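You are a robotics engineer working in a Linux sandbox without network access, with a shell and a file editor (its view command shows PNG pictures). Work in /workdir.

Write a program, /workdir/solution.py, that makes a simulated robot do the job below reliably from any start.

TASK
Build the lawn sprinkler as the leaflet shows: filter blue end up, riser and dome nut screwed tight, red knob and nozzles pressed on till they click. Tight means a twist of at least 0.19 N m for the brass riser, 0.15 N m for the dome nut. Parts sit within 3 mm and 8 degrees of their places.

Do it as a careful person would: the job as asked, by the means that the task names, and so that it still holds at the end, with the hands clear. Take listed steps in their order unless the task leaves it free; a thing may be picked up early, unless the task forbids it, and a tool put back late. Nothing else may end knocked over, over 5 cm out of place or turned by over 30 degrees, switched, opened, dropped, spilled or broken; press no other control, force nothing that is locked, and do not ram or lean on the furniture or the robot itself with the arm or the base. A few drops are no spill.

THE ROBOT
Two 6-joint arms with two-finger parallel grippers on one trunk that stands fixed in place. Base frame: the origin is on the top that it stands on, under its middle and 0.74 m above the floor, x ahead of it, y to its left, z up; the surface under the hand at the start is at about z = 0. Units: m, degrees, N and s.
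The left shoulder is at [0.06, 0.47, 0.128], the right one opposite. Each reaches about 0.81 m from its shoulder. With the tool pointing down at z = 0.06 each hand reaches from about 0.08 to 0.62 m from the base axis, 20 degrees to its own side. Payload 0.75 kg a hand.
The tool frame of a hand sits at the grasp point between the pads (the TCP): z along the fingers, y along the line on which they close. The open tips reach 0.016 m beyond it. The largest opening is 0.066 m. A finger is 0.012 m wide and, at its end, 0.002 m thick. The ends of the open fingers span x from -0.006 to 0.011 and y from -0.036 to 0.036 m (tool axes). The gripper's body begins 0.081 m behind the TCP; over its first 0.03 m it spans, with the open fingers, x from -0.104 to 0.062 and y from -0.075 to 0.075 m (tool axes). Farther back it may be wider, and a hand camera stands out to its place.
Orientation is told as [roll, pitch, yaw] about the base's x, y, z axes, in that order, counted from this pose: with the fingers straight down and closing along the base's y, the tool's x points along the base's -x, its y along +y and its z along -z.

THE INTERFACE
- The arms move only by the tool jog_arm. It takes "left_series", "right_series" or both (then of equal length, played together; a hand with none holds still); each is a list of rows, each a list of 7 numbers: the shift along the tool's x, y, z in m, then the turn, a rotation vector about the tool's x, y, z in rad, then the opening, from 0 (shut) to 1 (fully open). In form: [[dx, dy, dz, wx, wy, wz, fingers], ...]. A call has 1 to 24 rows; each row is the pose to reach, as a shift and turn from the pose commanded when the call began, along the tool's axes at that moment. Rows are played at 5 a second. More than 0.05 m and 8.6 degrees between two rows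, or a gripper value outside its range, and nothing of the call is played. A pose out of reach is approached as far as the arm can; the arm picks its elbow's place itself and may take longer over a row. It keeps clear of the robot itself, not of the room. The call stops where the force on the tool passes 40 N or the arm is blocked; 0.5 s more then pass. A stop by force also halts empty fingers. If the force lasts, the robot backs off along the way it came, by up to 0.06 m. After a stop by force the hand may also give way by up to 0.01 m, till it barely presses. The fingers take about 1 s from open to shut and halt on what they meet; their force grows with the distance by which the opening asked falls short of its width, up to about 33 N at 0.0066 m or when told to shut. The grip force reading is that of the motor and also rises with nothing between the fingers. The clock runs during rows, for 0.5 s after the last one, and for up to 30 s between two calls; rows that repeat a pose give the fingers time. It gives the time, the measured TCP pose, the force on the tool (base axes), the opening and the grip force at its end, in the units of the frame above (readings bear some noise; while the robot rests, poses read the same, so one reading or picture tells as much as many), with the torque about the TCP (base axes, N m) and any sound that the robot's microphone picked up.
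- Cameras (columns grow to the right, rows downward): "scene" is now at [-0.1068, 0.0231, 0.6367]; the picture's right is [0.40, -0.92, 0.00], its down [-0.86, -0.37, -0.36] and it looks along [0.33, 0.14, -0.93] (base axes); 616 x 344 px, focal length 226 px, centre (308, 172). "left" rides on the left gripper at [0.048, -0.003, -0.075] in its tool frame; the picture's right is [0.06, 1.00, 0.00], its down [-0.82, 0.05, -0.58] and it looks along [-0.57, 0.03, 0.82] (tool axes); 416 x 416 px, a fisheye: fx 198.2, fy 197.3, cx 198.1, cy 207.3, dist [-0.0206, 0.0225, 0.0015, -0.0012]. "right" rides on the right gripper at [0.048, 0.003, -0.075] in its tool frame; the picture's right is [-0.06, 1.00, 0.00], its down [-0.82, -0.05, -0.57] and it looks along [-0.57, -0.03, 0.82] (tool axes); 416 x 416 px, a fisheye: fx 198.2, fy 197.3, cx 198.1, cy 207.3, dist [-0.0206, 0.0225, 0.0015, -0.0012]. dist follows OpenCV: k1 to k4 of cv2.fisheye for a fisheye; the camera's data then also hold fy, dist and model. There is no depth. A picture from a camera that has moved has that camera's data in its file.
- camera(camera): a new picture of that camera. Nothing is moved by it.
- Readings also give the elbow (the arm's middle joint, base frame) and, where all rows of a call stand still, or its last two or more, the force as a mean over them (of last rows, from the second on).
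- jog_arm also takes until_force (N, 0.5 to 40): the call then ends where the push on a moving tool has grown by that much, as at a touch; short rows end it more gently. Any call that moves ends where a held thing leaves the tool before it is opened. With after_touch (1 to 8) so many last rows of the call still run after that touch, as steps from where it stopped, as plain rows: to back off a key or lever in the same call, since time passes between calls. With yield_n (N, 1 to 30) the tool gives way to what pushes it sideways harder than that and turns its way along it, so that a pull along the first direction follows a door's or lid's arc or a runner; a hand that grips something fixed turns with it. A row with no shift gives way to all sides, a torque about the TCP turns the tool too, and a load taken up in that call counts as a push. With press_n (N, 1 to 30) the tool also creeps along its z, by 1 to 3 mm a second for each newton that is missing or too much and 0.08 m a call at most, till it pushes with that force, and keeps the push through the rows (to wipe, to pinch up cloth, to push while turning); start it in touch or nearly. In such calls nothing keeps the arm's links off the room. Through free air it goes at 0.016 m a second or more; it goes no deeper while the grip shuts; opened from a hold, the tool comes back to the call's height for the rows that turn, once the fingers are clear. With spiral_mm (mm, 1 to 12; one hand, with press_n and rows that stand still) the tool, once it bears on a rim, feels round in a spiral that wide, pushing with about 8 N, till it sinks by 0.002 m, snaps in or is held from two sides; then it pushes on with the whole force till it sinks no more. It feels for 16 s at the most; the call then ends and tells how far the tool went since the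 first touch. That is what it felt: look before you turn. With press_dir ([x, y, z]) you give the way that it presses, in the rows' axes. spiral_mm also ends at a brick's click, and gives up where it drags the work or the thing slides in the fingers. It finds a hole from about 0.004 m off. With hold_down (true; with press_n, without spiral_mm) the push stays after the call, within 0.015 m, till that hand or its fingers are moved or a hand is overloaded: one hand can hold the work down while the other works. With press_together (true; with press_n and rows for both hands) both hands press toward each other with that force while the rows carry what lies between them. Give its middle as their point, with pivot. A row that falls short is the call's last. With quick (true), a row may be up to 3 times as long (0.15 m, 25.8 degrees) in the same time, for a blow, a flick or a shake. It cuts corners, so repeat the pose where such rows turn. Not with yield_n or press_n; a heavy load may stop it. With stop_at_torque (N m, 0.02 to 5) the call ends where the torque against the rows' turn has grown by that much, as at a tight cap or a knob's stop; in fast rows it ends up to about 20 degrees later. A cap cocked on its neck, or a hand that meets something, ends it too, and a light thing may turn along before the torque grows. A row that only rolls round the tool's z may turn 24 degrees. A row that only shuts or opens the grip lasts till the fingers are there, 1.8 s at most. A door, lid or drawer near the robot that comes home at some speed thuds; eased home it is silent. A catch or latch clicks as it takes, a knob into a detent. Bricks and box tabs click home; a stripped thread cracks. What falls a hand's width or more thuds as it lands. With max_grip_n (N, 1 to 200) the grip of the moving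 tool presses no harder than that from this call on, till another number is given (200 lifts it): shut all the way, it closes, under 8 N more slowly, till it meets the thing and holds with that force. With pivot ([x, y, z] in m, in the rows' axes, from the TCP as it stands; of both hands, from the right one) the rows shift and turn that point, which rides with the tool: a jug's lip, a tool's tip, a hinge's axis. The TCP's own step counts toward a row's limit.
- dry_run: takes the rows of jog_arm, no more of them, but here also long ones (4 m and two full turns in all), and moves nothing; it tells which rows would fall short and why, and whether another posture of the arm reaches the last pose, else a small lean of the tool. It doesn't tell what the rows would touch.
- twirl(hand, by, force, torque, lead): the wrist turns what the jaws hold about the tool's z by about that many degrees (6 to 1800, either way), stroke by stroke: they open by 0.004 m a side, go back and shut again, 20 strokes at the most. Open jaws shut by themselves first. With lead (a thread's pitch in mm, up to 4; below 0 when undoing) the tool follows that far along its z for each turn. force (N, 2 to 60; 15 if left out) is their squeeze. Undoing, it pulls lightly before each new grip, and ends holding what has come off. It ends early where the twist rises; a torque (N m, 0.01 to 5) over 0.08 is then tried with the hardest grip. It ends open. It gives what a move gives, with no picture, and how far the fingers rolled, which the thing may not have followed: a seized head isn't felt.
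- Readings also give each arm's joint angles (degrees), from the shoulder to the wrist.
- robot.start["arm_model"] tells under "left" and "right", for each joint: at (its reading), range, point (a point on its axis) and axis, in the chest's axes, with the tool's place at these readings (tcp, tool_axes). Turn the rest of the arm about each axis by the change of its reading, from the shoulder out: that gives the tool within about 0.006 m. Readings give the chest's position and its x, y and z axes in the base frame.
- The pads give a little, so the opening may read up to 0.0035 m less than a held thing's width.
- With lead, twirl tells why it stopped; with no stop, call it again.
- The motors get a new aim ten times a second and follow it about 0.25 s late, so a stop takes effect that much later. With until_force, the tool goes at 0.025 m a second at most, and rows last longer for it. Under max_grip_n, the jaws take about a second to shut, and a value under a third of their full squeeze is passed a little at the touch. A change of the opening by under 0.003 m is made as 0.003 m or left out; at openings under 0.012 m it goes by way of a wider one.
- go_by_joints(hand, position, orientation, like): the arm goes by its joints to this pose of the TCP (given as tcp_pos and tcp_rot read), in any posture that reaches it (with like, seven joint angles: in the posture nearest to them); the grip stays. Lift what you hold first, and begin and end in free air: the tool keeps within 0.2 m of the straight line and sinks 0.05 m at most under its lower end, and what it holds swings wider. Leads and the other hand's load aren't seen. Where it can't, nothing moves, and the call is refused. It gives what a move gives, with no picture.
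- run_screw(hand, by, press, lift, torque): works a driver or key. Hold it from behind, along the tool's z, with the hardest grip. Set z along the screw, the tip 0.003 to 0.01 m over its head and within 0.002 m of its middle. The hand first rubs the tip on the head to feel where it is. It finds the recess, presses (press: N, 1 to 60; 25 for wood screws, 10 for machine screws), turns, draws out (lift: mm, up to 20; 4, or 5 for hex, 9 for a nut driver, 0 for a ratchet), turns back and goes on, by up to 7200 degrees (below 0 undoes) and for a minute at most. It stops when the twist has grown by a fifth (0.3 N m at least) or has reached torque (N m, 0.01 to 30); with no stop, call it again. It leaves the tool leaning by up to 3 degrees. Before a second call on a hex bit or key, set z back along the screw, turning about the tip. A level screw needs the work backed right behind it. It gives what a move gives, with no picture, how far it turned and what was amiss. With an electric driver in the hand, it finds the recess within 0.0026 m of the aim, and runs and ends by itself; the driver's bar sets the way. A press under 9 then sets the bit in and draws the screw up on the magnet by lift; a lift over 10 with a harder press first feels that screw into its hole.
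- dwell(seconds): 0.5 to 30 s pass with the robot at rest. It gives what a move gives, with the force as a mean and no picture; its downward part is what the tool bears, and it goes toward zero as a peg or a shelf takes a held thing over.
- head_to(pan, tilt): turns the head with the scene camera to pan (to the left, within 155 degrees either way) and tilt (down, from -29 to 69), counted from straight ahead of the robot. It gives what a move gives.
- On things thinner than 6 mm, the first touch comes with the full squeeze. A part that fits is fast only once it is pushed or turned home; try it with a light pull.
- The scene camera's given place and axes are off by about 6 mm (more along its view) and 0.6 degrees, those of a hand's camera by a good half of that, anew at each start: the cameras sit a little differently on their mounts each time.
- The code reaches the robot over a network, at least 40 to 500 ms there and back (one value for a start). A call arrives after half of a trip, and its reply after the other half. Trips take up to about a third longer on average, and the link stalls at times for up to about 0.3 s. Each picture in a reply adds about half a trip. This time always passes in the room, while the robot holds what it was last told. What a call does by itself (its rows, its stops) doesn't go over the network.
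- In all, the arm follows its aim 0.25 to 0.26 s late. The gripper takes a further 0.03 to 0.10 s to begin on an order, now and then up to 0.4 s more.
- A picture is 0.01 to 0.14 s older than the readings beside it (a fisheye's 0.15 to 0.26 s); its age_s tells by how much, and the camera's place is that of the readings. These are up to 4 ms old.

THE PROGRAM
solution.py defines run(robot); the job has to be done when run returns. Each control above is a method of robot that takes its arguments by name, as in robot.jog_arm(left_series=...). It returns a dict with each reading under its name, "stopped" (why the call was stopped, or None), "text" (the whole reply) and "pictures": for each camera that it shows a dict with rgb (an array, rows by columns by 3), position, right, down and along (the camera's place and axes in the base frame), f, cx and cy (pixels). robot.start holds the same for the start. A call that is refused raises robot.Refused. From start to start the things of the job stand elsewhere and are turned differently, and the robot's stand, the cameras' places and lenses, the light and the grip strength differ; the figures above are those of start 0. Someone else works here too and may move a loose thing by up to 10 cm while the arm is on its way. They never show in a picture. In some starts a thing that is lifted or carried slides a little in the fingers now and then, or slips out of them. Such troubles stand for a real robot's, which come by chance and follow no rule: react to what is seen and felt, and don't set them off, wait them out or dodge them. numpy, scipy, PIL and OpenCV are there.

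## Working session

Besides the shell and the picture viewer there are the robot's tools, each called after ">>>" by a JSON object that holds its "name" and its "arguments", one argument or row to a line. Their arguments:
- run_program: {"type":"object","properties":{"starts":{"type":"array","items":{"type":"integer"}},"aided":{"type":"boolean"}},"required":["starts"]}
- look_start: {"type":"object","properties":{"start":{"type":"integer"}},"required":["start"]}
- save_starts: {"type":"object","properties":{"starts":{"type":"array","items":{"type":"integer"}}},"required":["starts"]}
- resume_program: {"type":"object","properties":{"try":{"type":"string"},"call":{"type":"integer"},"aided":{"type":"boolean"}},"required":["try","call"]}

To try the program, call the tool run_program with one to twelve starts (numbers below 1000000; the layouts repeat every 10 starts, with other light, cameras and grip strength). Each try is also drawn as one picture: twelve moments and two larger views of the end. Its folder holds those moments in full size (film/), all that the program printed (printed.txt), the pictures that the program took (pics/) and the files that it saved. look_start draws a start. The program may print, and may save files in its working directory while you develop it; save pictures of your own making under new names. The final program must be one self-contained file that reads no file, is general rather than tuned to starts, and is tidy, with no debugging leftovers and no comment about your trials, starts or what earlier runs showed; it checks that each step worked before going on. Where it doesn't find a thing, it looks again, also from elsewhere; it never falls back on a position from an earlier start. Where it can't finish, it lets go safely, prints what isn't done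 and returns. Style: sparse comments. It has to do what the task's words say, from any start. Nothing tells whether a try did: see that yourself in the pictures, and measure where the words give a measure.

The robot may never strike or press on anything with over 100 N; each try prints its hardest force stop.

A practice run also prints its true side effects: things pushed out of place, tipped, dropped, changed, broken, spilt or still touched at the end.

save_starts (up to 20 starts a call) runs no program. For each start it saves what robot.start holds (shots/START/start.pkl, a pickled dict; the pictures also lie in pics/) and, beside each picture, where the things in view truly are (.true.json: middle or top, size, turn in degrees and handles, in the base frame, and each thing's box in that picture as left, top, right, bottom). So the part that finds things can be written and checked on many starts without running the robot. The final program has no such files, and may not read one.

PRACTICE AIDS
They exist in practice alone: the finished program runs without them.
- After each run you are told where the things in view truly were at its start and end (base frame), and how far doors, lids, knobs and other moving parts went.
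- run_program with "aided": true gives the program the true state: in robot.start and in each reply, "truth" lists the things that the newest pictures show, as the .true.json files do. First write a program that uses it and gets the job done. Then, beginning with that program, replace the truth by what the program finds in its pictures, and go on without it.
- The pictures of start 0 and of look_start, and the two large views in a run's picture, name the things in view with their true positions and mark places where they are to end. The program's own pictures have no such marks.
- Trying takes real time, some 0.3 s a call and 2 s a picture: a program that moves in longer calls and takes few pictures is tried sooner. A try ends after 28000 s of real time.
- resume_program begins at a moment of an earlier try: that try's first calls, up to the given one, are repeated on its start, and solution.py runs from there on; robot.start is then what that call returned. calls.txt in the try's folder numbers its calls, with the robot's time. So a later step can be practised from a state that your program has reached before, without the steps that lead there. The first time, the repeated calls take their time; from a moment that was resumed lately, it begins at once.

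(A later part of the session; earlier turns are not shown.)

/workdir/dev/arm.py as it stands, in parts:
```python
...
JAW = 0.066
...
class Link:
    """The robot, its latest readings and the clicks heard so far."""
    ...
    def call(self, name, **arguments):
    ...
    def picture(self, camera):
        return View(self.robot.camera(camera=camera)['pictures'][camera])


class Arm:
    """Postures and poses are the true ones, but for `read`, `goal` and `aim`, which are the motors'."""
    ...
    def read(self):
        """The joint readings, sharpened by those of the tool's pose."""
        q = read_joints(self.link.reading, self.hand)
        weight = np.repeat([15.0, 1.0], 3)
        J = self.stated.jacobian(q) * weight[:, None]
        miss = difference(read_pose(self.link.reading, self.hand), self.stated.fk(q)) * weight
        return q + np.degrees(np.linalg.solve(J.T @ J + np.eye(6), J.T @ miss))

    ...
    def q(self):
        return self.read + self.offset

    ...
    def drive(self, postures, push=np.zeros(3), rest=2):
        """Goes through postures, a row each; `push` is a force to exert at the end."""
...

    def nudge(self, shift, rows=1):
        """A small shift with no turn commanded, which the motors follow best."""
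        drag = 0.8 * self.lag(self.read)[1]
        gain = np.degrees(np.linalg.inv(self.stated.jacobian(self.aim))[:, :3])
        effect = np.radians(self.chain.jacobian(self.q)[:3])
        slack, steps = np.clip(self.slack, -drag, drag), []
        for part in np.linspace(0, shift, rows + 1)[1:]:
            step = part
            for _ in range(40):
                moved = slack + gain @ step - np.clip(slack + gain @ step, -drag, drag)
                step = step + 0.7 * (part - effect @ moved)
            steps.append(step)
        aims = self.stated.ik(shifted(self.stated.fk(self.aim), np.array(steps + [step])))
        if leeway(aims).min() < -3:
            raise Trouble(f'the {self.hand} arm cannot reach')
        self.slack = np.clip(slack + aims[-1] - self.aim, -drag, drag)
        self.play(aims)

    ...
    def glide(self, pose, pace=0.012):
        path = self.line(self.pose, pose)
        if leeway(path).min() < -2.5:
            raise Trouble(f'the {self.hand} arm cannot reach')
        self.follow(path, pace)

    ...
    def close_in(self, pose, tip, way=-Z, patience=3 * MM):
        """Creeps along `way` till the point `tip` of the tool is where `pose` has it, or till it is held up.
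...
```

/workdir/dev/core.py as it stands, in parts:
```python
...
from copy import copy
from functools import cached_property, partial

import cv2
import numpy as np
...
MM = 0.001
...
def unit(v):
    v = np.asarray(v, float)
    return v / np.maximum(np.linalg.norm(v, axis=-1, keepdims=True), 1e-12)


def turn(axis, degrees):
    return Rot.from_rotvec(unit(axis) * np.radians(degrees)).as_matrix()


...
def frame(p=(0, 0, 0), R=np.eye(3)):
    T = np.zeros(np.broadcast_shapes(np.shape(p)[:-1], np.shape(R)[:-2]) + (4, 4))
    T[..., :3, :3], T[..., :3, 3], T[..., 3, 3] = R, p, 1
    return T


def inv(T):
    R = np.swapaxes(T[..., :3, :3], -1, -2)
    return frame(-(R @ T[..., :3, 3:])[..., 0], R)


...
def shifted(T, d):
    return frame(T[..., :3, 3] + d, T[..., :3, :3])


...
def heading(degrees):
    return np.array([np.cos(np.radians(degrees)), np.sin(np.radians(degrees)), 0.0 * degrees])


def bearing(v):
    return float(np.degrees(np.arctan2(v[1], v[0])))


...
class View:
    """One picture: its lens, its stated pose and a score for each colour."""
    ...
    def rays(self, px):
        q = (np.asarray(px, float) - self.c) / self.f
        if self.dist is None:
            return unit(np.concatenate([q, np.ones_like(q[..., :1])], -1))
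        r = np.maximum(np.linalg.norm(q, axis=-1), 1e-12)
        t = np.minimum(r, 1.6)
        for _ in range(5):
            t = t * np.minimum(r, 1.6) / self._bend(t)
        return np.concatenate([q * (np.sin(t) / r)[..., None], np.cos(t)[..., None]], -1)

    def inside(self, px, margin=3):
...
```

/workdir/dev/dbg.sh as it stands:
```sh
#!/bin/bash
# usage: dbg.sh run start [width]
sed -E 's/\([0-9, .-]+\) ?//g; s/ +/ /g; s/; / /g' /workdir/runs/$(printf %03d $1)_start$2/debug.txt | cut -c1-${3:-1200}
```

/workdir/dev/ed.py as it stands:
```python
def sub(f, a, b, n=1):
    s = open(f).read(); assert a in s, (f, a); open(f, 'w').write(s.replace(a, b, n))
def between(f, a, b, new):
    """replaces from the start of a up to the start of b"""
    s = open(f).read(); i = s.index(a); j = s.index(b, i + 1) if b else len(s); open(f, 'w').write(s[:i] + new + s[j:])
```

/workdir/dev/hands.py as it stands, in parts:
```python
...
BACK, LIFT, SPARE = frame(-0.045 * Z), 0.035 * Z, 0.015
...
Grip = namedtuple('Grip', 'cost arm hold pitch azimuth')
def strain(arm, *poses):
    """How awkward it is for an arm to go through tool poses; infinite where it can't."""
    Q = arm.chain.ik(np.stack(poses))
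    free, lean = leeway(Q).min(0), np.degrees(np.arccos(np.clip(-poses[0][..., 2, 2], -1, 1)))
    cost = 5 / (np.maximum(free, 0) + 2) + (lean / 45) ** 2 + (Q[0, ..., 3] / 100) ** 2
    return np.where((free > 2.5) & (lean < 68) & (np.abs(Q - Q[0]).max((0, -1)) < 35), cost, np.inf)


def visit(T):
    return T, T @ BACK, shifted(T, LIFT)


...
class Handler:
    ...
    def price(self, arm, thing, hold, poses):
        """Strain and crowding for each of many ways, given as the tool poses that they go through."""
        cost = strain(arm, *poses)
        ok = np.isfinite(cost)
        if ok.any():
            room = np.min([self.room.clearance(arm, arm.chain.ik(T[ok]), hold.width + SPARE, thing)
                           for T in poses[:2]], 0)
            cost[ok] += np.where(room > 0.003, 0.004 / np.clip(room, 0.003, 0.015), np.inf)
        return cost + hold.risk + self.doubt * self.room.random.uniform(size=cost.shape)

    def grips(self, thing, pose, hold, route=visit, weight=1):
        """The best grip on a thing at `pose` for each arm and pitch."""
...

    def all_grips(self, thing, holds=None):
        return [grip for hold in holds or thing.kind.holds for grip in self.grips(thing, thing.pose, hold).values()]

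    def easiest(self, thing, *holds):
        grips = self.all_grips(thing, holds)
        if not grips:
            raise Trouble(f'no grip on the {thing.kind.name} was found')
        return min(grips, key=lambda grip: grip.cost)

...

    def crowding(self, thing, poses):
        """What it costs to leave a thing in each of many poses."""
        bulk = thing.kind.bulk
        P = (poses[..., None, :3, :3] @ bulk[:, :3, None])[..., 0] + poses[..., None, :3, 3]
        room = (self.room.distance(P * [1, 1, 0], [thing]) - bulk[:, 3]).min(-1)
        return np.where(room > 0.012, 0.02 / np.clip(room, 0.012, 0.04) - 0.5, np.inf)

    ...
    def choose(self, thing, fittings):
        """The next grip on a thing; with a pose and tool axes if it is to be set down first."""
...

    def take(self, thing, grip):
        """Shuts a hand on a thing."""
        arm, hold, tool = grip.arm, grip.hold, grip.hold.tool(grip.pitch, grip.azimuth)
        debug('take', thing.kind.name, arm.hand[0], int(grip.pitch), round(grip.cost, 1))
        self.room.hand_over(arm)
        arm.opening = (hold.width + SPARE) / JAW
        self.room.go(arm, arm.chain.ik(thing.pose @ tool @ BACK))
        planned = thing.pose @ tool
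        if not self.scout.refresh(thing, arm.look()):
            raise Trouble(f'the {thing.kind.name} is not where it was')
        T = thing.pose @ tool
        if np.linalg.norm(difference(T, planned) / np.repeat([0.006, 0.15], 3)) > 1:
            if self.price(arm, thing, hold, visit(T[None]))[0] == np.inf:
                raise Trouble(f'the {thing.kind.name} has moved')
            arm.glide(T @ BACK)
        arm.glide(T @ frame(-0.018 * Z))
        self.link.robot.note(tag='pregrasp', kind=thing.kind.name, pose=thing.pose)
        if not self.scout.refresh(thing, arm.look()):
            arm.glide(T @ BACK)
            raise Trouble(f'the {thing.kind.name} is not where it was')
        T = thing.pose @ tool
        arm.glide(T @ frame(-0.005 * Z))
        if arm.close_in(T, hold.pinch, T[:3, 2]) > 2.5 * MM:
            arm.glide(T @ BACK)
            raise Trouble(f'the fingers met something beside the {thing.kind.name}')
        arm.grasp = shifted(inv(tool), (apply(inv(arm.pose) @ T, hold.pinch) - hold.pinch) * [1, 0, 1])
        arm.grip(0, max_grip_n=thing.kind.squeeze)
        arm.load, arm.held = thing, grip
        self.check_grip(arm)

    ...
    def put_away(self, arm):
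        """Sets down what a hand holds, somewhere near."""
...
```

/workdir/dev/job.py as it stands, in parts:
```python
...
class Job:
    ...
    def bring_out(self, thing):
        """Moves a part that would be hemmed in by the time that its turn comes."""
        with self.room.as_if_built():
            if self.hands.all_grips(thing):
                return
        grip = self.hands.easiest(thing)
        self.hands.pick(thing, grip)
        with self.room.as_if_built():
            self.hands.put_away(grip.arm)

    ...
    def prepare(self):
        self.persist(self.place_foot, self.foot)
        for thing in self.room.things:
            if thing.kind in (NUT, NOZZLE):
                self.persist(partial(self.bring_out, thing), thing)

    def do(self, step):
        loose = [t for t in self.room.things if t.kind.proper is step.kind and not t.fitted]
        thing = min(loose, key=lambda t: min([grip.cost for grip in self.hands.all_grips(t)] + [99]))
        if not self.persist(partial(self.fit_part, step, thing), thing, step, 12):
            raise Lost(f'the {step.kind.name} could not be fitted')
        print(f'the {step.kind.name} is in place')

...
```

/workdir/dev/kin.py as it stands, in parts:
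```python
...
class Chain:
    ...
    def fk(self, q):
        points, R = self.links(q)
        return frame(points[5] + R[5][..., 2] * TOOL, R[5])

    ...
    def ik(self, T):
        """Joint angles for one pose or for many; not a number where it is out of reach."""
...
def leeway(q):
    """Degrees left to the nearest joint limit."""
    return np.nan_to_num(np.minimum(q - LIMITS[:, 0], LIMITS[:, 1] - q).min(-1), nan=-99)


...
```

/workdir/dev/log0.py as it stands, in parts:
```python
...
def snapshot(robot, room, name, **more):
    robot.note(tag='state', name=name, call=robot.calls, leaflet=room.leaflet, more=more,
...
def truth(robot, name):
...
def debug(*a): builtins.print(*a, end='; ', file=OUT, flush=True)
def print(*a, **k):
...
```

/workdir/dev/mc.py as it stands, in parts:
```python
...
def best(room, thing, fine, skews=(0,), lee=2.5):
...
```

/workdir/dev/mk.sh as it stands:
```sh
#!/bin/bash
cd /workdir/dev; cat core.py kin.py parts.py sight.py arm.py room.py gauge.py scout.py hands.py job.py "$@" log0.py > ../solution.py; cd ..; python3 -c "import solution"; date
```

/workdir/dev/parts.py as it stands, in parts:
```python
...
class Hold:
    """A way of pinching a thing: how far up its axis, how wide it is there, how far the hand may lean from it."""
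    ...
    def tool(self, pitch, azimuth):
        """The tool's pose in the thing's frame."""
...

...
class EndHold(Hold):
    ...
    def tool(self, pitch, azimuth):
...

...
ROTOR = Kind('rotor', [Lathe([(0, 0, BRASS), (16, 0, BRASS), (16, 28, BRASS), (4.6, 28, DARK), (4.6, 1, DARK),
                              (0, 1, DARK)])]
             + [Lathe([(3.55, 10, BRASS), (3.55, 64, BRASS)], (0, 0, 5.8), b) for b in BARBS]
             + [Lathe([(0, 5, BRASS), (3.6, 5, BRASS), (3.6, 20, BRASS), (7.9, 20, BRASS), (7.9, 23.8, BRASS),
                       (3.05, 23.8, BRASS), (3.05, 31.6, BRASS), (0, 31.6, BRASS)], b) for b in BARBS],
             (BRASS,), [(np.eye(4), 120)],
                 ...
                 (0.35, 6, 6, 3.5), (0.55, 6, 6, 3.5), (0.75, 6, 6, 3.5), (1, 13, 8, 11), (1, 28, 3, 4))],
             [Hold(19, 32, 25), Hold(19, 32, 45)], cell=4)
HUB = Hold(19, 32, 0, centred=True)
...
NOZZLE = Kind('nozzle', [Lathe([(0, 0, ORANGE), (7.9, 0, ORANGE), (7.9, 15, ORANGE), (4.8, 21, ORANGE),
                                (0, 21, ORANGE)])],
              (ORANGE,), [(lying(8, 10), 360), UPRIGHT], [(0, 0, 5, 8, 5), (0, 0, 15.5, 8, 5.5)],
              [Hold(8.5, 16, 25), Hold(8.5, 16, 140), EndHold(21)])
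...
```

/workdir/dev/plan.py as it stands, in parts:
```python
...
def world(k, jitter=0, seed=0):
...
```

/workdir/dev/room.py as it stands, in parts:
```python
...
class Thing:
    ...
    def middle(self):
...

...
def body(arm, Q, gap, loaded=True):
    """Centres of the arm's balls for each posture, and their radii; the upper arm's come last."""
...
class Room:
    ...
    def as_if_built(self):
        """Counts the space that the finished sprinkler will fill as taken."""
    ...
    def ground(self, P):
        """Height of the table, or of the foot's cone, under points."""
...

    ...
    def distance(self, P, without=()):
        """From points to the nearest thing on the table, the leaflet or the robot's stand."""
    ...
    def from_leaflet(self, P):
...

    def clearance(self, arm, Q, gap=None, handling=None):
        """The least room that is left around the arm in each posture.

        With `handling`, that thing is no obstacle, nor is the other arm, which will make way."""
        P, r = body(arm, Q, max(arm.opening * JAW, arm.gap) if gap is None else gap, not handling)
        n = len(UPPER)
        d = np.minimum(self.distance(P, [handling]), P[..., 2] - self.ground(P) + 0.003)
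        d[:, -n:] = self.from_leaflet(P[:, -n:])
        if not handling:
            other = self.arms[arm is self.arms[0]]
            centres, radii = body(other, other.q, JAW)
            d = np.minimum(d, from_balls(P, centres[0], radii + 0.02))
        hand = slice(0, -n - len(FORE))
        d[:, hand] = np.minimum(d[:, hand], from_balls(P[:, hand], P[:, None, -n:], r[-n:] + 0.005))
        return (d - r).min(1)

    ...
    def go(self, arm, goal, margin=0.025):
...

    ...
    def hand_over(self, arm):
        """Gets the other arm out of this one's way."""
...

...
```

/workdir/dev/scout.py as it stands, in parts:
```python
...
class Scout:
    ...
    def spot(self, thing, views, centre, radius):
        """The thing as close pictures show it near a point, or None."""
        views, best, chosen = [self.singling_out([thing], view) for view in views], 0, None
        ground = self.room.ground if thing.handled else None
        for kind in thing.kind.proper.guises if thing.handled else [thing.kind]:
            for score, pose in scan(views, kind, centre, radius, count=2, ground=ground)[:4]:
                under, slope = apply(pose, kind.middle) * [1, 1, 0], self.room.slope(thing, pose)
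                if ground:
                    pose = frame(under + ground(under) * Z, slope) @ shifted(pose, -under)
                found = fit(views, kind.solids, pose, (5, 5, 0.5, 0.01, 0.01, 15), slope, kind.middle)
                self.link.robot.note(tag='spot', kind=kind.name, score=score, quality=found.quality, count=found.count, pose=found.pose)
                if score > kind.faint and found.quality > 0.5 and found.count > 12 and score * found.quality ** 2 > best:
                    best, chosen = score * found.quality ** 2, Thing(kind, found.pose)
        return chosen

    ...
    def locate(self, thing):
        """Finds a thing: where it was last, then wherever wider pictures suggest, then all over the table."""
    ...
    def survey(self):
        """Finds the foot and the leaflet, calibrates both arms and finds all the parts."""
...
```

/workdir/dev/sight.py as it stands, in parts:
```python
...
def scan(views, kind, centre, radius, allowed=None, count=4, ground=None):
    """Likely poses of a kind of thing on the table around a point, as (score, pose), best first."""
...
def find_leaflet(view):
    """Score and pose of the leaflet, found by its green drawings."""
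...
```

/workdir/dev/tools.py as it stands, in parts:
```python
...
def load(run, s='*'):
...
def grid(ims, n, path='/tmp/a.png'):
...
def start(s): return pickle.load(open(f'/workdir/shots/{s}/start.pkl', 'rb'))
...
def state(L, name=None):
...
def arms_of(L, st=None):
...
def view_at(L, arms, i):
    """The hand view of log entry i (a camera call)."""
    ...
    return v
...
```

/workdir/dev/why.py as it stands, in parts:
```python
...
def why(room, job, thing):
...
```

View /tmp/a.png

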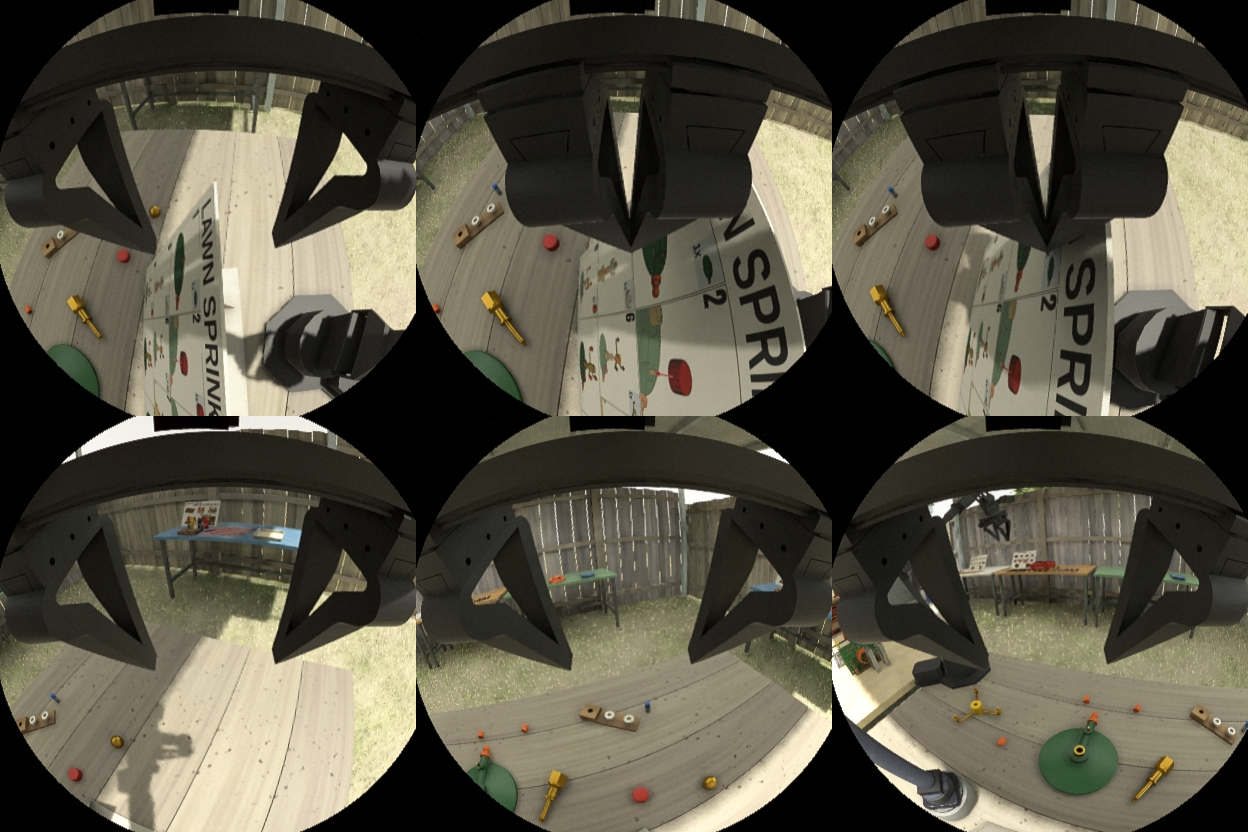

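```bash
cd /workdir/dev; export PYTHONPATH=$PYTHONPATH:.; cat > /tmp/q.py <<'E'
exec(open('mc.py').read().split('rng =')[0])
link, room = world(9)
print([(t.kind.name, t.middle[:2].round(2).tolist()) for t in room.things], room.leaflet[:2,3], bearing(room.leaflet[:3,0]))
thing = max((t for t in room.things if t.kind is NOZZLE), key=lambda t: t.middle[0])
L0 = room.leaflet
for yaw in (-20, -10, 0, 10, 20):
    row = []
    for d in [0 * X] + [0.04 * heading(a) for a in range(0, 360, 45)]:
        room.leaflet = L0 @ frame(d, turn(Z, yaw)); row.append(round(best(room, thing, False) * 1000))
    print(yaw, row)
room.leaflet = L0
from why import why
why(room, Job(link, room, None), thing)
E
python3 /tmp/q.py; ls ../shots/19/pics
```

```text
[('foot', [0.38, 0.1]), ('filter', [0.52, -0.02]), ('bush', [0.15, -0.13]), ('bush', [0.16, -0.08]), ('rotor', [0.48, 0.42]), ('riser', [0.15, -0.26]), ('nozzle', [0.61, 0.2]), ('nozzle', [0.32, 0.21]), ('nozzle', [0.66, 0.08]), ('dome nut', [0.47, 0.01]), ('red knob', [0.2, 0.07]), ('board', [0.16, -0.08])] [0.14 0.25] -52.0
-20 [-27, -32, -25, -26, -24, -25, -26, -27, -30]
-10 [-26, -23, -22, -25, -31, -29, -28, -24, -28]
0 [-30, -24, -22, -30, -31, -40, -31, -30, -22]
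10 [-26, -21, -22, -28, -39, -36, -36, -33, -32]
20 [-39, -32, -31, -37, -38, -47, -48, -35, -34]
nozzle [0.66 0.08 0.01] [-0.73 -0.68  0.  ] leaflet [0.14 0.25] -52 0
  Hold left 9 (90, 50, np.float64(1.9), -31, -5, 49, [29, 56, 54, 33, 25, -133]) (-90, 230, np.float64(1.9), -31, -5, 49, [29, 56, 54, 34, 26, 47]) (55, 50, np.float64(2.7), -33, -7, 49, [42, 60, 51, -64, 35, -34])
  Hold right 0
  EndHold left 4 (1, 50, np.float64(2.0), -30, -6, 49, [29, 56, 55, 34, 25, 136]) (-1, 50, np.float64(1.9), -31, 6, 49, [29, 56, 53, 33, 26, -42]) (1, 40, np.float64(1.5), -43, 6, 49, [30, 61, 39, 16, 42, 155])
  EndHold right 0
000_left.json
000_left.png
000_left.true.json
000_right.json
000_right.png
000_right.true.json
000_scene.json
000_scene.png
000_scene.true.json
```

```bash
cd /workdir/dev; export PYTHONPATH=$PYTHONPATH:.; python3 - <<'E'
from tools import *
ims=[]
for s in (19, 29, 15, 13):
    p = start(s)['pictures']; ims.append(p['scene']['rgb'])
grid(ims, 2)
E
```

```text
(no output)
```

View /tmp/a.png

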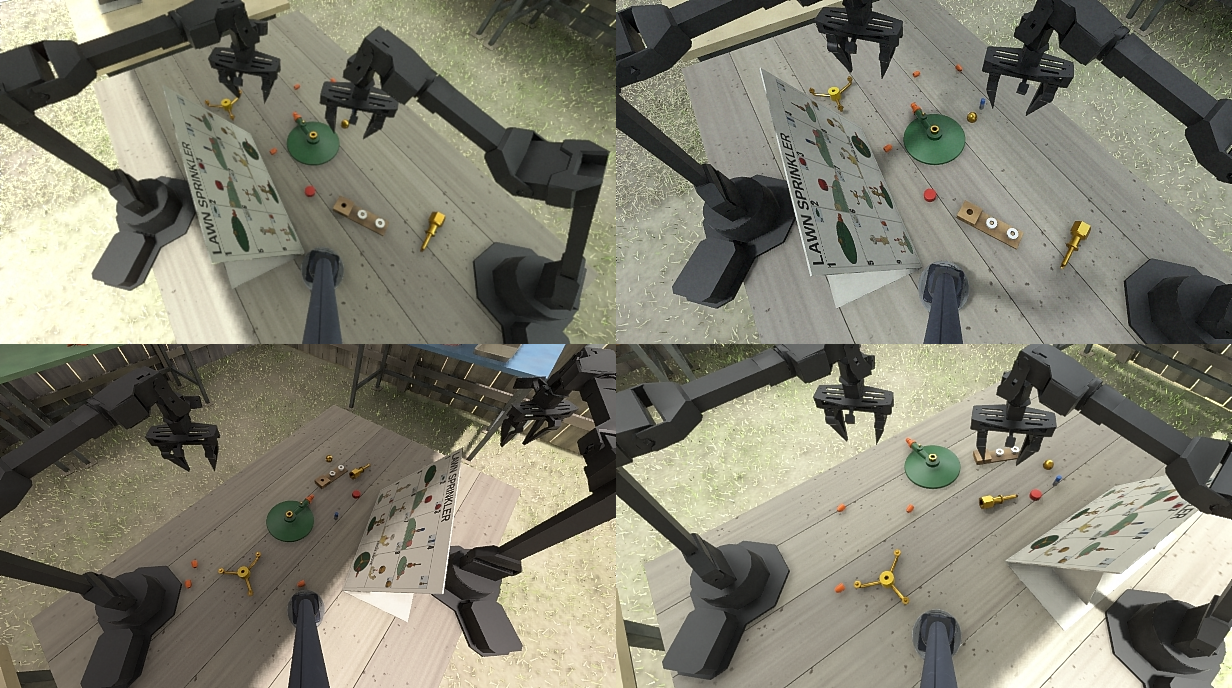

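```bash
cd /workdir/dev; export PYTHONPATH=$PYTHONPATH:.; python3 - <<'E'
from ed import *
sub('core.py', "from functools import cached_property, partial\n", "from functools import cached_property, partial\nfrom itertools import product\n")
sub('hands.py', "np.where(room > 0.003, 0.004 / np.clip(room, 0.003, 0.015), np.inf)", "np.where(room > -0.003, 0.004 / np.clip(room, 0.003, 0.015) + np.maximum(3 - room / MM, 0), np.inf)")
sub('room.py', """        d = np.minimum(self.distance(P, [handling]), P[..., 2] - self.ground(P) + 0.003)
""", """        above = P[..., 2] - self.ground(P)
        d = np.minimum(self.distance(P, [handling]), above + 0.003 + 5 * np.minimum(above - r, 0))
""")
between('hands.py', "    def all_grips(", "    def easiest(", '''    def all_grips(self, thing, holds=None, shift=np.zeros(3)):
        return [grip for hold in holds or thing.kind.holds
                for grip in self.grips(thing, shifted(thing.pose, shift), hold).values()]

    def effort(self, thing, shift=np.zeros(3)):
        return min([grip.cost for grip in self.all_grips(thing, shift=shift)] + [np.inf])

''')
sub('hands.py', '''    def crowding(self, thing, poses):''', '''    def crowding(self, thing, poses, *ignored):''')
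sub('hands.py', "room = (self.room.distance(P * [1, 1, 0], [thing]) - bulk[:, 3]).min(-1)", "room = (self.room.distance(P * [1, 1, 0], [thing, *ignored]) - bulk[:, 3]).min(-1)")
sub('hands.py', '''        for _ in range(5):
            grip, pose, axes = self.choose(thing, fittings)
''', '''        for _ in range(5):
            self.draw_near(thing)
            grip, pose, axes = self.choose(thing, fittings)
''')
sub('hands.py', '''    def take(self, thing, grip):''', '''    def rakings(self, thing, rotor):
        """Ways to sweep a thing into reach with a spoke of the rotor: the grip, the tool's first pose and the stroke."""
        hold, posts = ROTOR.holds[0], thing.posts()
        pitch, azimuth = np.meshgrid(hold.pitches, hold.azimuths, indexing='ij')
        tools = hold.tool(pitch, azimuth)
        picks = {arm: self.price(arm, rotor, hold, visit(rotor.pose @ tools)) for arm in self.room.arms}
        for way, length in product(range(0, 360, 15), (0.05, 0.07, 0.09)):
            stroke = length * heading(way)
            after = self.effort(thing, stroke) + self.crowding(thing, shifted(thing.pose, stroke)[None])[0] + 10 * length
            behind = (((thing.middle - posts[:, :3]) @ heading(way)) + posts[:, 2]).max() + 0.0035
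            for side, spoke in product((90, -90), (0, 120, 240)) if after < np.inf else ():
                hub = thing.middle * [1, 1, 0] - 0.055 * heading(way + side) - behind * heading(way) + 0.002 * Z
                ends = frame([hub - 0.008 * heading(way), hub + stroke], turn(Z, way + side + spoke))
                first, last = ends[:, None, None] @ tools
                for arm, pick in picks.items():
                    cost = (pick + self.price(arm, rotor, hold, (first, last, shifted(first, LIFT), shifted(last, LIFT)))
                            + after + self.crowding(rotor, ends, thing).sum())
                    k = np.unravel_index(cost.argmin(), cost.shape)
                    if cost[k] < np.inf:
                        yield Grip(cost[k], arm, hold, pitch[k], azimuth[k]), first[k], last[k]

    def draw_near(self, thing):
        """Rakes in a thing that no hand can get at, as long as the rotor is still loose."""
        rotor = next(t for t in self.room.things if t.kind is ROTOR)
        if thing is rotor or thing.base or rotor.base or self.effort(thing) < np.inf:
            return
        for grip, first, last in sorted(self.rakings(thing, rotor), key=lambda way: way[0].cost)[:1]:
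            debug('rake', (last - first)[:2, 3] / MM)
            arm, thing.handled = grip.arm, True
            self.pick(rotor, grip)
            self.room.go(arm, arm.chain.ik(shifted(first, LIFT)))
            arm.glide(shifted(first, 0.009 * Z), 0.008)
            arm.close_in(first, grip.hold.pinch)
            arm.glide(last, 0.003)
            thing.pose = shifted(thing.pose, (last - first)[:3, 3])
            arm.glide(shifted(last, LIFT), 0.008)
            self.put_away(arm)
            self.scout.locate(thing)

    def take(self, thing, grip):''')
sub('hands.py', "the grip, the tool's first pose and the stroke.", "the grip, and the tool's first and last pose.")
sub('job.py', '''        """Moves a part that would be hemmed in by the time that its turn comes."""
        with self.room.as_if_built():
            if self.hands.all_grips(thing):
                return
''', '''        """Moves a part that would be hemmed in or out of reach by the time that its turn comes."""
        self.hands.draw_near(thing)
        with self.room.as_if_built():
            hemmed = self.hands.effort(thing)
        if hemmed < self.hands.effort(thing) + 1.5:
            return
''')
sub('job.py', "key=lambda t: min([grip.cost for grip in self.hands.all_grips(t)] + [99]))", "key=self.hands.effort)")
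sub('job.py', "thing, step, 12):", "thing, step, 8):")
sub('scout.py', '''            for score, pose in scan(views, kind, centre, radius, count=2, ground=ground)[:4]:
''', '''            guesses = scan(views, kind, centre, radius, count=2, ground=ground)[:4]
            if kind is NOZZLE:
                guesses += [(score, pose @ frame(2 * kind.middle, turn(X, 180))) for score, pose in guesses]
            for score, pose in guesses:
''')
sub('arm.py', "    def nudge(self, shift, rows=1):", "    def nudge(self, shift):")
between('arm.py', "        slack, steps = np.clip(self.slack, -drag, drag), []", "        if leeway(aims).min() < -3:", '''        slack, step = np.clip(self.slack, -drag, drag), shift
        for _ in range(40):
            moved = slack + gain @ step - np.clip(slack + gain @ step, -drag, drag)
            step = step + 0.7 * (shift - effect @ moved)
        aims = self.stated.ik(shifted(self.stated.fk(self.aim), np.array([step, step])))
''')
E
grep -n "nudge(" *.py | grep -v "^e\|_old"; cat > /tmp/q.py <<'E'
from plan import *
link, room = world(9); job = Job(link, room, None); H = job.hands
thing = max((t for t in room.things if t.kind is NOZZLE), key=lambda t: t.middle[0]); rotor = next(t for t in room.things if t.kind is ROTOR)
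t0 = time.time(); W = sorted(H.rakings(thing, rotor), key=lambda w: w[0].cost); print(len(W), time.time() - t0)
for g, a, b in W[:12]: print(round(g.cost, 1), g.arm.hand, g.pitch, g.azimuth, a[:3, 3], (b - a)[:2, 3] * 100, g.arm.chain.ik(a).round(), room.clearance(g.arm, g.arm.chain.ik(np.array([a, b])), 0.04, rotor) * 1000, H.effort(thing, (b - a)[:3, 3]))
E
python3 /tmp/q.py
```

```text
arm.py:130:    def nudge(self, shift):
arm.py:172:            self.nudge(0.7 * miss)
arm.py:193:            self.nudge((0.6 if strain < MM else 0.2) * (before - left * way) + stride * way)
job.py:177:            arm.nudge((unit(outward()) - np.clip(-0.6 * gone()[1], 0.1, 0.6) * Z) * MM)
0 1.1914122104644775
```

```bash
cd /workdir/dev; export PYTHONPATH=$PYTHONPATH:.; cat > /tmp/q.py <<'E'
from plan import *
link, room = world(9); job = Job(link, room, None); H = job.hands
thing = max((t for t in room.things if t.kind is NOZZLE), key=lambda t: t.middle[0]); rotor = next(t for t in room.things if t.kind is ROTOR)
print({way: [round(H.effort(thing, l * heading(way)), 1) for l in (0.05, 0.07, 0.09)] for way in range(120, 290, 15)})
hold = Hold(19, 32, 55)
pitch, azimuth = np.meshgrid(hold.pitches, hold.azimuths, indexing='ij'); tools = hold.tool(pitch, azimuth)
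for arm in room.arms:
    c = H.price(arm, rotor, hold, visit(rotor.pose @ tools)); print(arm.hand, 'pick', dict(zip(hold.pitches.astype(int).tolist(), c.min(1).round(1).tolist())))
    e = unit((thing.middle - arm.chain.shoulder) * [1, 1, 0])
    for rho in (0.04, 0.05, 0.06, 0.07):
        T = frame(thing.middle * [1, 1, 0] - rho * e + 0.002 * Z, turn(Z, bearing(e))) @ tools
        c = H.price(arm, rotor, hold, visit(T)); s = strain(arm, *visit(T)); print('   ', rho, c.min().round(1), pitch.flat[c.argmin()], s.min().round(1), pitch.flat[s.argmin()])
E
python3 /tmp/q.py
```

```text
{120: [inf, np.float64(5.2), np.float64(3.6)], 135: [inf, np.float64(5.7), np.float64(3.4)], 150: [inf, np.float64(6.3), np.float64(3.5)], 165: [inf, np.float64(9.5), np.float64(3.5)], 180: [inf, inf, np.float64(8.6)], 195: [inf, inf, inf], 210: [inf, np.float64(9.2), np.float64(5.2)], 225: [inf, np.float64(2.7), np.float64(2.1)], 240: [inf, np.float64(2.9), np.float64(2.2)], 255: [inf, inf, np.float64(2.7)], 270: [inf, inf, inf], 285: [inf, inf, inf]}
left pick {0: 0.4, 5: 0.4, -5: 0.4, 10: 0.4, -10: 0.4, 17: 0.6, -17: 0.6, 25: 0.8, -25: 0.8, 35: 1.1, -35: 1.1, 40: 1.3, -40: 1.3, 45: 1.6, -45: 1.6, 55: 2.2, -55: inf}
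    0.04 inf 0.0 0.9 35.0
    0.05 7.1 55.0 0.8 25.0
    0.06 3.1 -45.0 0.6 25.0
    0.07 2.1 -40.0 0.6 25.0
right pick {0: inf, 5: inf, -5: inf, 10: inf, -10: inf, 17: inf, -17: inf, 25: inf, -25: inf, 35: inf, -35: inf, 40: inf, -40: inf, 45: inf, -45: inf, 55: inf, -55: inf}
    0.04 inf 0.0 inf 0.0
    0.05 inf 0.0 inf 0.0
    0.06 2.9 55.0 2.6 55.0
    0.07 2.8 55.0 2.4 -55.0
```

```bash
cd /workdir/dev; export PYTHONPATH=$PYTHONPATH:.; python3 - <<'E'
from ed import *
sub('parts.py', "[Hold(19, 32, 25), Hold(19, 32, 45)]", "[Hold(19, 32, 25), Hold(19, 32, 55)]")
between('hands.py', "            for side, spoke in product((90, -90)", "                first, last = ends", '''            if after == np.inf:
                continue
            for side, spoke, reach in product((80, -80), (0, 120, 240), (0.05, 0.061)):
                hub = thing.middle * [1, 1, 0] - reach * heading(way + side) - behind * heading(way) + 0.002 * Z
                ends = frame([hub - 0.008 * heading(way), hub + stroke], turn(Z, way + side + spoke))
''')
sub('hands.py', "+ after + self.crowding(rotor, ends, thing).sum())", "+ after + 100 * reach + self.crowding(rotor, ends, thing).sum())")
E
cat > /tmp/q.py <<'E'
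from plan import *
link, room = world(9); job = Job(link, room, None); H = job.hands
thing = max((t for t in room.things if t.kind is NOZZLE), key=lambda t: t.middle[0]); rotor = next(t for t in room.things if t.kind is ROTOR)
t0 = time.time(); W = sorted(H.rakings(thing, rotor), key=lambda w: w[0].cost); print(len(W), time.time() - t0)
for g, a, b in W[:12:2]: print(round(g.cost, 1), g.arm.hand, g.pitch, g.azimuth, a[:3, 3], (b - a)[:2, 3] * 100, g.arm.chain.ik(a).round(), room.clearance(g.arm, g.arm.chain.ik(np.array([a, b])), 0.04, rotor) * 1000, H.effort(thing, (b - a)[:3, 3]).round(1))
E
python3 /tmp/q.py
```

```text
5 1.9638702869415283
18.7 left 45.0 30.0 [0.64 0.15 0.03] [-6.93 -6.93] [ 30.  44.  71. -11.  20.  14.] [-1.76 -0.38] 2.7
19.4 left 45.0 150.0 [0.64 0.15 0.03] [-6.93 -6.93] [ 30.  44.  71. -11.  20.  14.] [-1.76 -0.38] 2.7
20.5 left 45.0 250.0 [0.64 0.15 0.03] [-5.52 -5.52] [ 25.  46.  69.  33.  27. -45.] [-2.36  4.03] 2.6
```

```bash
cd /workdir/dev; export PYTHONPATH=$PYTHONPATH:.; cat > e15.py <<'E'
def main(robot):
    link = Link(robot)
    room = Room([Arm(link, hand) for hand in ('left', 'right')])
    scout = Scout(link, room)
    scout.survey()
    snapshot(robot, room, 'surveyed')
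    arm = room.arms[0]
    builtins.print(room.leaflet[:2, 3], bearing(room.leaflet[:3, 0]))
    job = Job(link, room, scout)
    job.prepare()
    snapshot(robot, room, 'prepared')
    room.hand_over(arm)
    room.go(arm, np.array([33, 36, 40, 0, 30, 0.]))
    first = None
    for lift in np.arange(38, 60, 1.0):
        arm.drive([np.array([33, lift, 40, 0, 30, 0.])])
        P, r = body(arm, arm.q, JAW); d = (room.from_leaflet(P) - r)[0]
        lag = lift - arm.q[1]; first = lag if first is None else first
        builtins.print(f'{arm.q[1]:.1f} lag {lag:.2f} model {d.min() * 1000:.0f} ball {d.argmin() - len(d)}', end='; ')
        if lag > first + 0.7: break
    link.call('head_to', pan=40, tilt=50); link.picture('scene')
    builtins.print(truth(robot, 'leaflet'))
    arm.drive([np.array([33, 36, 40, 0, 30, 0.])])
E
./mk.sh e15.py
```

```text
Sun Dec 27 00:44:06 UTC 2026
```

>>> {"name": "run_program", "arguments": {
  "starts": [19],
  "aided": true
}}

```text
start 19: the program ran to its end; ended at 504 s after 238 calls; force stops 0; side effects: none; picture: runs/040_start19/film.png
truly, at the start (base frame, m): sprinkler foot middle [0.392, 0.111, 0.023], turned 42.0 degrees; water filter middle [0.517, -0.015, 0.018], turned -118.0 degrees; nylon bush middle [0.146, -0.129, 0.018], turned 73.0 degrees; nylon bush middle [0.161, -0.081, 0.018], turned 73.0 degrees; sprinkler rotor middle [0.479, 0.415, 0.016], turned -113.0 degrees; brass riser middle [0.149, -0.26, 0.013], turned 157.0 degrees; spray nozzle middle [0.609, 0.204, 0.008], turned 141.0 degrees; spray nozzle middle [0.315, 0.211, 0.008], turned 143.0 degrees; spray nozzle middle [0.663, 0.076, 0.008], turned 43.0 degrees; dome nut middle [0.47, 0.007, 0.012], turned -120.0 degrees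; flow knob middle [0.203, 0.071, 0.008], turned 150.0 degrees; leaflet middle [0.142, 0.254, 0.133], turned 38.0 degrees; parts board middle [0.161, -0.079, 0.01], turned 73.0 degrees
truly, at the end (base frame, m): sprinkler foot middle [0.392, 0.111, 0.023], turned 42.0 degrees; water filter middle [0.517, -0.015, 0.018], turned -118.0 degrees; nylon bush middle [0.146, -0.129, 0.018], turned 73.0 degrees; nylon bush middle [0.161, -0.081, 0.018], turned 73.0 degrees; sprinkler rotor middle [0.553, 0.145, 0.016], turned -1.0 degrees; spray nozzle middle [0.609, 0.204, 0.008], turned 141.0 degrees; spray nozzle middle [0.448, 0.237, 0.008], turned 119.0 degrees; spray nozzle middle [0.596, 0.023, 0.008], turned 124.0 degrees; dome nut middle [0.47, 0.007, 0.012], turned -120.0 degrees; flow knob middle [0.203, 0.071, 0.008], turned 150.0 degrees
[0.15 0.25] -52.58895615360002
37.7 lag 0.26 model 20 ball -4; 38.6 lag 0.45 model 17 ball -4; 39.9 lag 0.12 model 13 ball -4; 40.4 lag 0.59 model 12 ball -4; 41.3 lag 0.66 model 9 ball -4; 42.6 lag 0.38 model 5 ball -4; 43.5 lag 0.53 model 3 ball -4; 44.9 lag 0.12 model -1 ball -4; 45.5 lag 0.51 model -3 ball -4; 46.1 lag 0.86 model -5 ball -3; 46.7 lag 1.32 model -6 ball -3; []
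```

```bash
cd /workdir/dev; ./dbg.sh 40 19 600
```

```text
left [ 0.01 0.37 -0.38 -1.8 0.37 0.59] 0.94 [380.22 101.28] 42.6 right [-0.02 0.01 0.38 3.01 -2.09 1.08] 0.78 [372.51 105.5 ] 43.1 take nozzle l 90 0.7 set [44. 24.]  rake [-69.3 -69.3] take rotor l 45 15.4 set [56. 14.] up 
```

```bash
cd /workdir/dev; export PYTHONPATH=$PYTHONPATH:.; cat > /tmp/q.py <<'E'
from tools import *
def T(r):
    t = r.get('truth') or []; return t if isinstance(t, list) else t['things']
for run, s in ((32,11),(32,13),(32,14),(38,12),(38,15),(38,26),(38,24),(40,19)):
    L = load(run, s); arms = arms_of(L); lf = state(L, 'surveyed')['leaflet']
    t = [t for n, kw, r in L[:300] for t in T(r) if 'leaflet' in t['name']]
    if not t: print(s, 'no truth', lf[:2,3]); continue
    P = frame(np.array(t[0]['centre']) * [1,1,0], turn(Z, t[0]['yaw'] - 90))
    def err(p): d = inv(P) @ p; return (round(d[0,3]*1000), round(d[1,3]*1000), round(bearing(d[:3,0]),1))
    end = next(i for i, (n, kw, r) in enumerate(L) if n == 'note' and kw['tag'] == 'spot')
    cams = [i for i, (n, kw, r) in enumerate(L[:end]) if n == 'camera']
    out = []
    for i in cams[:5] + cams[-9:-1]:
        c = L[i][1]['camera']; v = View(L[i][2]['pictures'][c]) if c == 'scene' else view_at(L, arms, i)
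        sc, p = find_leaflet(v)
        if sc > 0.25: out.append((c[0], round(sc, 2).item(), err(p)))
    print(s, err(lf), out)
E
python3 /tmp/q.py
```

```text
11 (7, -6, 0.1) [('r', 0.63, (7, -3, 0.3))]
13 (8, 5, 0.2) [('s', 0.3, (3, -1, -0.1)), ('l', 0.41, (8, 5, 0.2)), ('r', 0.32, (6, 0, 0.6))]Traceback (most recent call last):
  File "/tmp/q.py", line 5, in <module>
    L = load(run, s); arms = arms_of(L); lf = state(L, 'surveyed')['leaflet']
                             ~~~~~~~^^^
  File "/workdir/dev/tools.py", line 87, in arms_of
    st = st or state(L); link = FakeLink(L); out = {}
               ~~~~~^^^
  File "/workdir/dev/tools.py", line 85, in state
    return [kw for n, kw, r in L if n == 'note' and kw.get('tag') == 'state' and name in (None, kw['name'])][-1]
           ~~~~~~~~~~~~~~~~~~~~~~~~~~~~~~~~~~~~~~~~~~~~~~~~~~~~~~~~~~~~~~~~~~~~~~~~~~~~~~~~~~~~~~~~~~~~~~~~~^^^^
IndexError: list index out of range
```

```bash
cd /workdir/dev; export PYTHONPATH=$PYTHONPATH:.; sed -i 's/((32,11),(32,13),(32,14),/(/' /tmp/q.py; python3 /tmp/q.py
```

```text
12 (7, -1, 1.4) [('s', 0.27, (131, 175, -107.4)), ('s', 0.39, (8, -7, 0.4)), ('s', 0.4, (9, -11, 0.4)), ('s', 0.46, (2, -4, 0.7)), ('l', 0.63, (7, -1, 1.4)), ('l', 0.27, (163, 92, -177.2)), ('r', 0.31, (7, -1, 1.4))]
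15 (7, -4, 0.7) [('s', 0.66, (-3, -1, -0.0)), ('s', 0.73, (-3, 0, 0.0)), ('s', 0.38, (-2, -7, 0.2)), ('l', 0.58, (7, -4, 0.7)), ('l', 0.28, (175, 89, 177.7))]
26 (6, -8, 0.6) [('s', 0.63, (5, -2, 0.2)), ('s', 0.34, (2, 14, -0.5)), ('s', 0.26, (236, 312, -125.5)), ('s', 0.55, (0, -2, -0.1)), ('l', 0.59, (6, -8, 0.6)), ('l', 0.5, (4, -1, 0.2))]Traceback (most recent call last):
  File "/tmp/q.py", line 7, in <module>
    if not t: print(s, 'no truth', lf[:2,3]); continue
                                   ~~^^^^^^
TypeError: 'NoneType' object is not subscriptable
```

```bash
cd /workdir/dev; cat gauge.py
```

```text
# ---------------------------------------------------------------- calibration

class Gauge:
    """Learns an arm's joint offsets, its camera's mount and its base's place from pictures of the foot."""

    PRIOR = np.r_[1, 1, 1, 3.5, 2, 2, [0.006] * 3, [0.007] * 3, 0.004, 0.004, 0.001, 0.1, 0.1, 30]
    FLOOR = np.diag(np.repeat([0.2 * MM, 0.0015], 3) ** 2)

    def __init__(self, arm, foot):
        self.arm, self.foot, self.nominal = arm, foot, arm.mount
        self.x, self.covariance = np.zeros(18), np.diag(self.PRIOR ** 2)
        self.origin, self.feet, self.tips = foot.pose, [], []

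    def model(self, x):
        return (Chain(self.arm.stated.shoulder + x[12:15], self.arm.stated.sense), self.nominal @ twist(x[6:12]),
                self.origin @ place_of(x[15:]))

    def predict(self, x, readings):
        chain, mount, foot = self.model(x)
        return inv(chain.fk(readings + x[:6]) @ mount) @ foot

    def sighting(self, view, found):
        covariance = np.linalg.inv(found.information + np.eye(6)) + self.FLOOR
        return inv(view.pose) @ found.pose, np.linalg.cholesky(np.linalg.inv(covariance)).T

    def add(self, view):
        arm, axes = self.arm, view.pose[:3, :3]
        bare = copy(view)
        bare.clutter = []
        found = fit([bare], fingers(arm.gap), arm.pose, (6, 6, 6, 1, 1, 1), axes,
                    reaches=(5, 3, 2) if self.tips else (24, 14, 8, 4, 2, 2))
        if found.quality > 0.5:
            self.tips.append(self.sighting(view, found))
        found = sight_foot(view, self.foot.pose, axes)
        if found:
            moved = np.linalg.norm(found.pose[:2, 3] - self.foot.pose[:2, 3]) > (0.015 if len(self.feet) > 2 else 0.05)
            if moved or not self.feet:
                self.feet, self.x[15:] = [], 0
                self.origin = place_of([*found.pose[:2, 3], bearing(found.pose[:3, 0])])
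            self.feet.append((arm.read, *self.sighting(view, found)))
        self.solve()

    def residuals(self, u):
        x, out = u * self.PRIOR, [u]
        if self.feet:
            readings, seen, weight = map(np.array, zip(*self.feet))
            out.append((weight @ difference(self.predict(x, readings), seen)[..., None]).ravel())
        if self.tips:
            seen, weight = map(np.array, zip(*self.tips))
            out.append((weight @ difference(inv(self.model(x)[1]), seen)[..., None]).ravel())
        return np.concatenate(out)

    def solve(self):
        while True:
            solution = least_squares(self.residuals, self.x / self.PRIOR, loss='soft_l1', f_scale=2.0)
            misfits = np.linalg.norm(solution.fun[18:].reshape(-1, 6), axis=1)
            if misfits.max(initial=0) < 10:
                break
            worst = misfits.argmax()
            self.feet.pop(worst) if worst < len(self.feet) else self.tips.pop(worst - len(self.feet))
        self.x, self.misfit = solution.x * self.PRIOR, np.sqrt(np.mean(solution.fun ** 2))
        self.covariance = np.linalg.inv(solution.jac.T @ solution.jac) * np.outer(self.PRIOR, self.PRIOR)
        self.arm.chain, self.arm.mount, self.foot.pose = self.model(self.x)
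        self.arm.offset = self.x[:6]

    def run(self, room):
        """Takes pictures of the foot till the arm is known. Returns where this arm sees the foot."""
        for k in range(30):
            if len(self.feet) >= 10 and len(self.tips) >= 4:
                return self.foot.pose
            self.arm.opening = (1, 0.6)[k % 2]
            with suppress(Trouble):
                room.go(self.arm, self.next_view(room))
                self.add(self.arm.look())
        raise Trouble(f'the {self.arm.hand} camera did not see the foot well enough')

    def next_view(self, room):
        """The clear posture whose picture will tell the most."""
        arm = self.arm
        Q = room.viewpoints(arm, self.foot.middle, (0.17, 0.34), 1.0, 0.125 if len(self.feet) < 2 else 0.075, -0.2)
        if not len(Q):
            raise Trouble(f'the {arm.hand} hand has no view of the foot')
        readings, steps = Q - arm.offset, self.PRIOR * 1e-4
        seen = self.predict(self.x, readings)
        J = np.stack([difference(self.predict(self.x + d, readings), seen) for d in np.diag(steps)], -1) / steps
        J /= (np.linalg.norm(seen[:, :3, 3], axis=1)[:, None] * np.repeat([0.002, 0.015], 3))[..., None]
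        gain = np.linalg.slogdet(np.eye(6) + J @ self.covariance @ np.swapaxes(J, 1, 2))[1]
        return Q[np.argmax(gain - np.abs(Q - arm.q).max(1) / 300)]


def reconcile(arms, feet):
    """Turns each arm about its waist till both see the foot in one place, and returns that place."""
    def turned(swings):
        return [frame(a.chain.shoulder) @ frame(R=about('z', s)) @ frame(-a.chain.shoulder) @ foot
                for a, s, foot in zip(arms, swings, feet)]

    def residuals(swings):
        return np.r_[swings, difference(*turned(swings))[[0, 1, 5]] / [0.002, 0.002, 0.012]]

    solution = least_squares(residuals, np.zeros(2))
    if np.linalg.norm(solution.fun) > 6:
        return feet[-1]
    feet = turned(solution.x)
    middle = (feet[0][:3, 3] + feet[1][:3, 3]) / 2
    for arm, swing, foot in zip(arms, solution.x, feet):
        arm.offset = arm.offset + np.eye(6)[0] * swing * arm.chain.sense
        arm.chain = Chain(arm.chain.shoulder + middle - foot[:3, 3], arm.chain.sense)
    return frame(middle, feet[0][:3, :3])


def sight_foot(view, near, axes):
    """The foot's free pose in one picture, from a rough guess."""
    for _, pose in scan([view], FOOT, near[:3, 3], 0.16, count=2):
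        for guess in (frame(pose[:3, 3], near[:3, :3]), pose):
            found = fit([view], FOOT.solids, guess, (25, 25, 25, 6, 6, 8), axes, reaches=(12, 8, 5, 3, 2, 2))
            if found.quality > 0.6 and min(showing(view, FOOT.solids, found.pose, c) for c in (GREEN, ORANGE)) > 0.55:
                return found
    return None
```

```bash
cd /workdir/dev; export PYTHONPATH=$PYTHONPATH:.; cat > jumps.py <<'E'
from tools import *
import sys
def T(r):
    t = r.get('truth') or []; return t if isinstance(t, list) else t['things']
for f in sorted(glob.glob(f'/workdir/runs/0{sys.argv[1]}*/log.pkl')):
    L = pickle.load(open(f, 'rb')); known = {}; out = []; near = {}
    for i, (n, kw, r) in enumerate(L):
        if n == 'note' or 'left_tcp_pos' not in r: continue
        tcp = np.array([r['left_tcp_pos'], r['right_tcp_pos']])
        for name, lst in known.items():
            for e in lst: e[1] = min(e[1], np.linalg.norm(tcp - e[0], axis=1).min())
        for t in T(r):
            if any(k in t['name'] for k in ('nozzle', 'bush')) and i > 450: continue
            c = np.array(t['centre']); lst = known.setdefault(t['name'], []); many = 3 if 'nozzle' in t['name'] else 2 if 'bush' in t['name'] else 1
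            d = [np.linalg.norm(e[0] - c) for e in lst]
            if len(lst) < many and min(d + [1]) > 0.012: lst.append([c, 9]); continue
            e = lst[int(np.argmin(d))]
            if min(d) > 0.015 and e[1] > 0.05: out.append((i, round(r['time_s']), t['name'], round(min(d), 3), 'hand was', round(e[1], 2)))
            e[0], e[1] = c, np.linalg.norm(tcp - c, axis=1).min()
    print(f.split('/')[-2], out[:4])
E
python3 jumps.py 32; python3 jumps.py 38;  python3 jumps.py 40
```

```text
032_start10 []
032_start11 []
032_start13 []
032_start14 []
032_start17 []
032_start18 []
038_start12 []
038_start15 [(242, 465, 'spray nozzle', np.float64(0.063), 'hand was', np.float64(0.06))]
038_start20 []
038_start24 []
038_start26 [(221, 345, 'spray nozzle', np.float64(0.307), 'hand was', np.float64(0.32)), (221, 345, 'spray nozzle', np.float64(0.259), 'hand was', np.float64(0.38)), (221, 345, 'spray nozzle', np.float64(0.259), 'hand was', np.float64(0.32)), (224, 347, 'spray nozzle', np.float64(0.259), 'hand was', np.float64(0.38))]
038_start28 [(213, 350, 'flow knob', np.float64(0.057), 'hand was', np.float64(0.07))]
040_start19 [(313, 451, 'spray nozzle', np.float64(0.085), 'hand was', np.float64(0.08))]
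```

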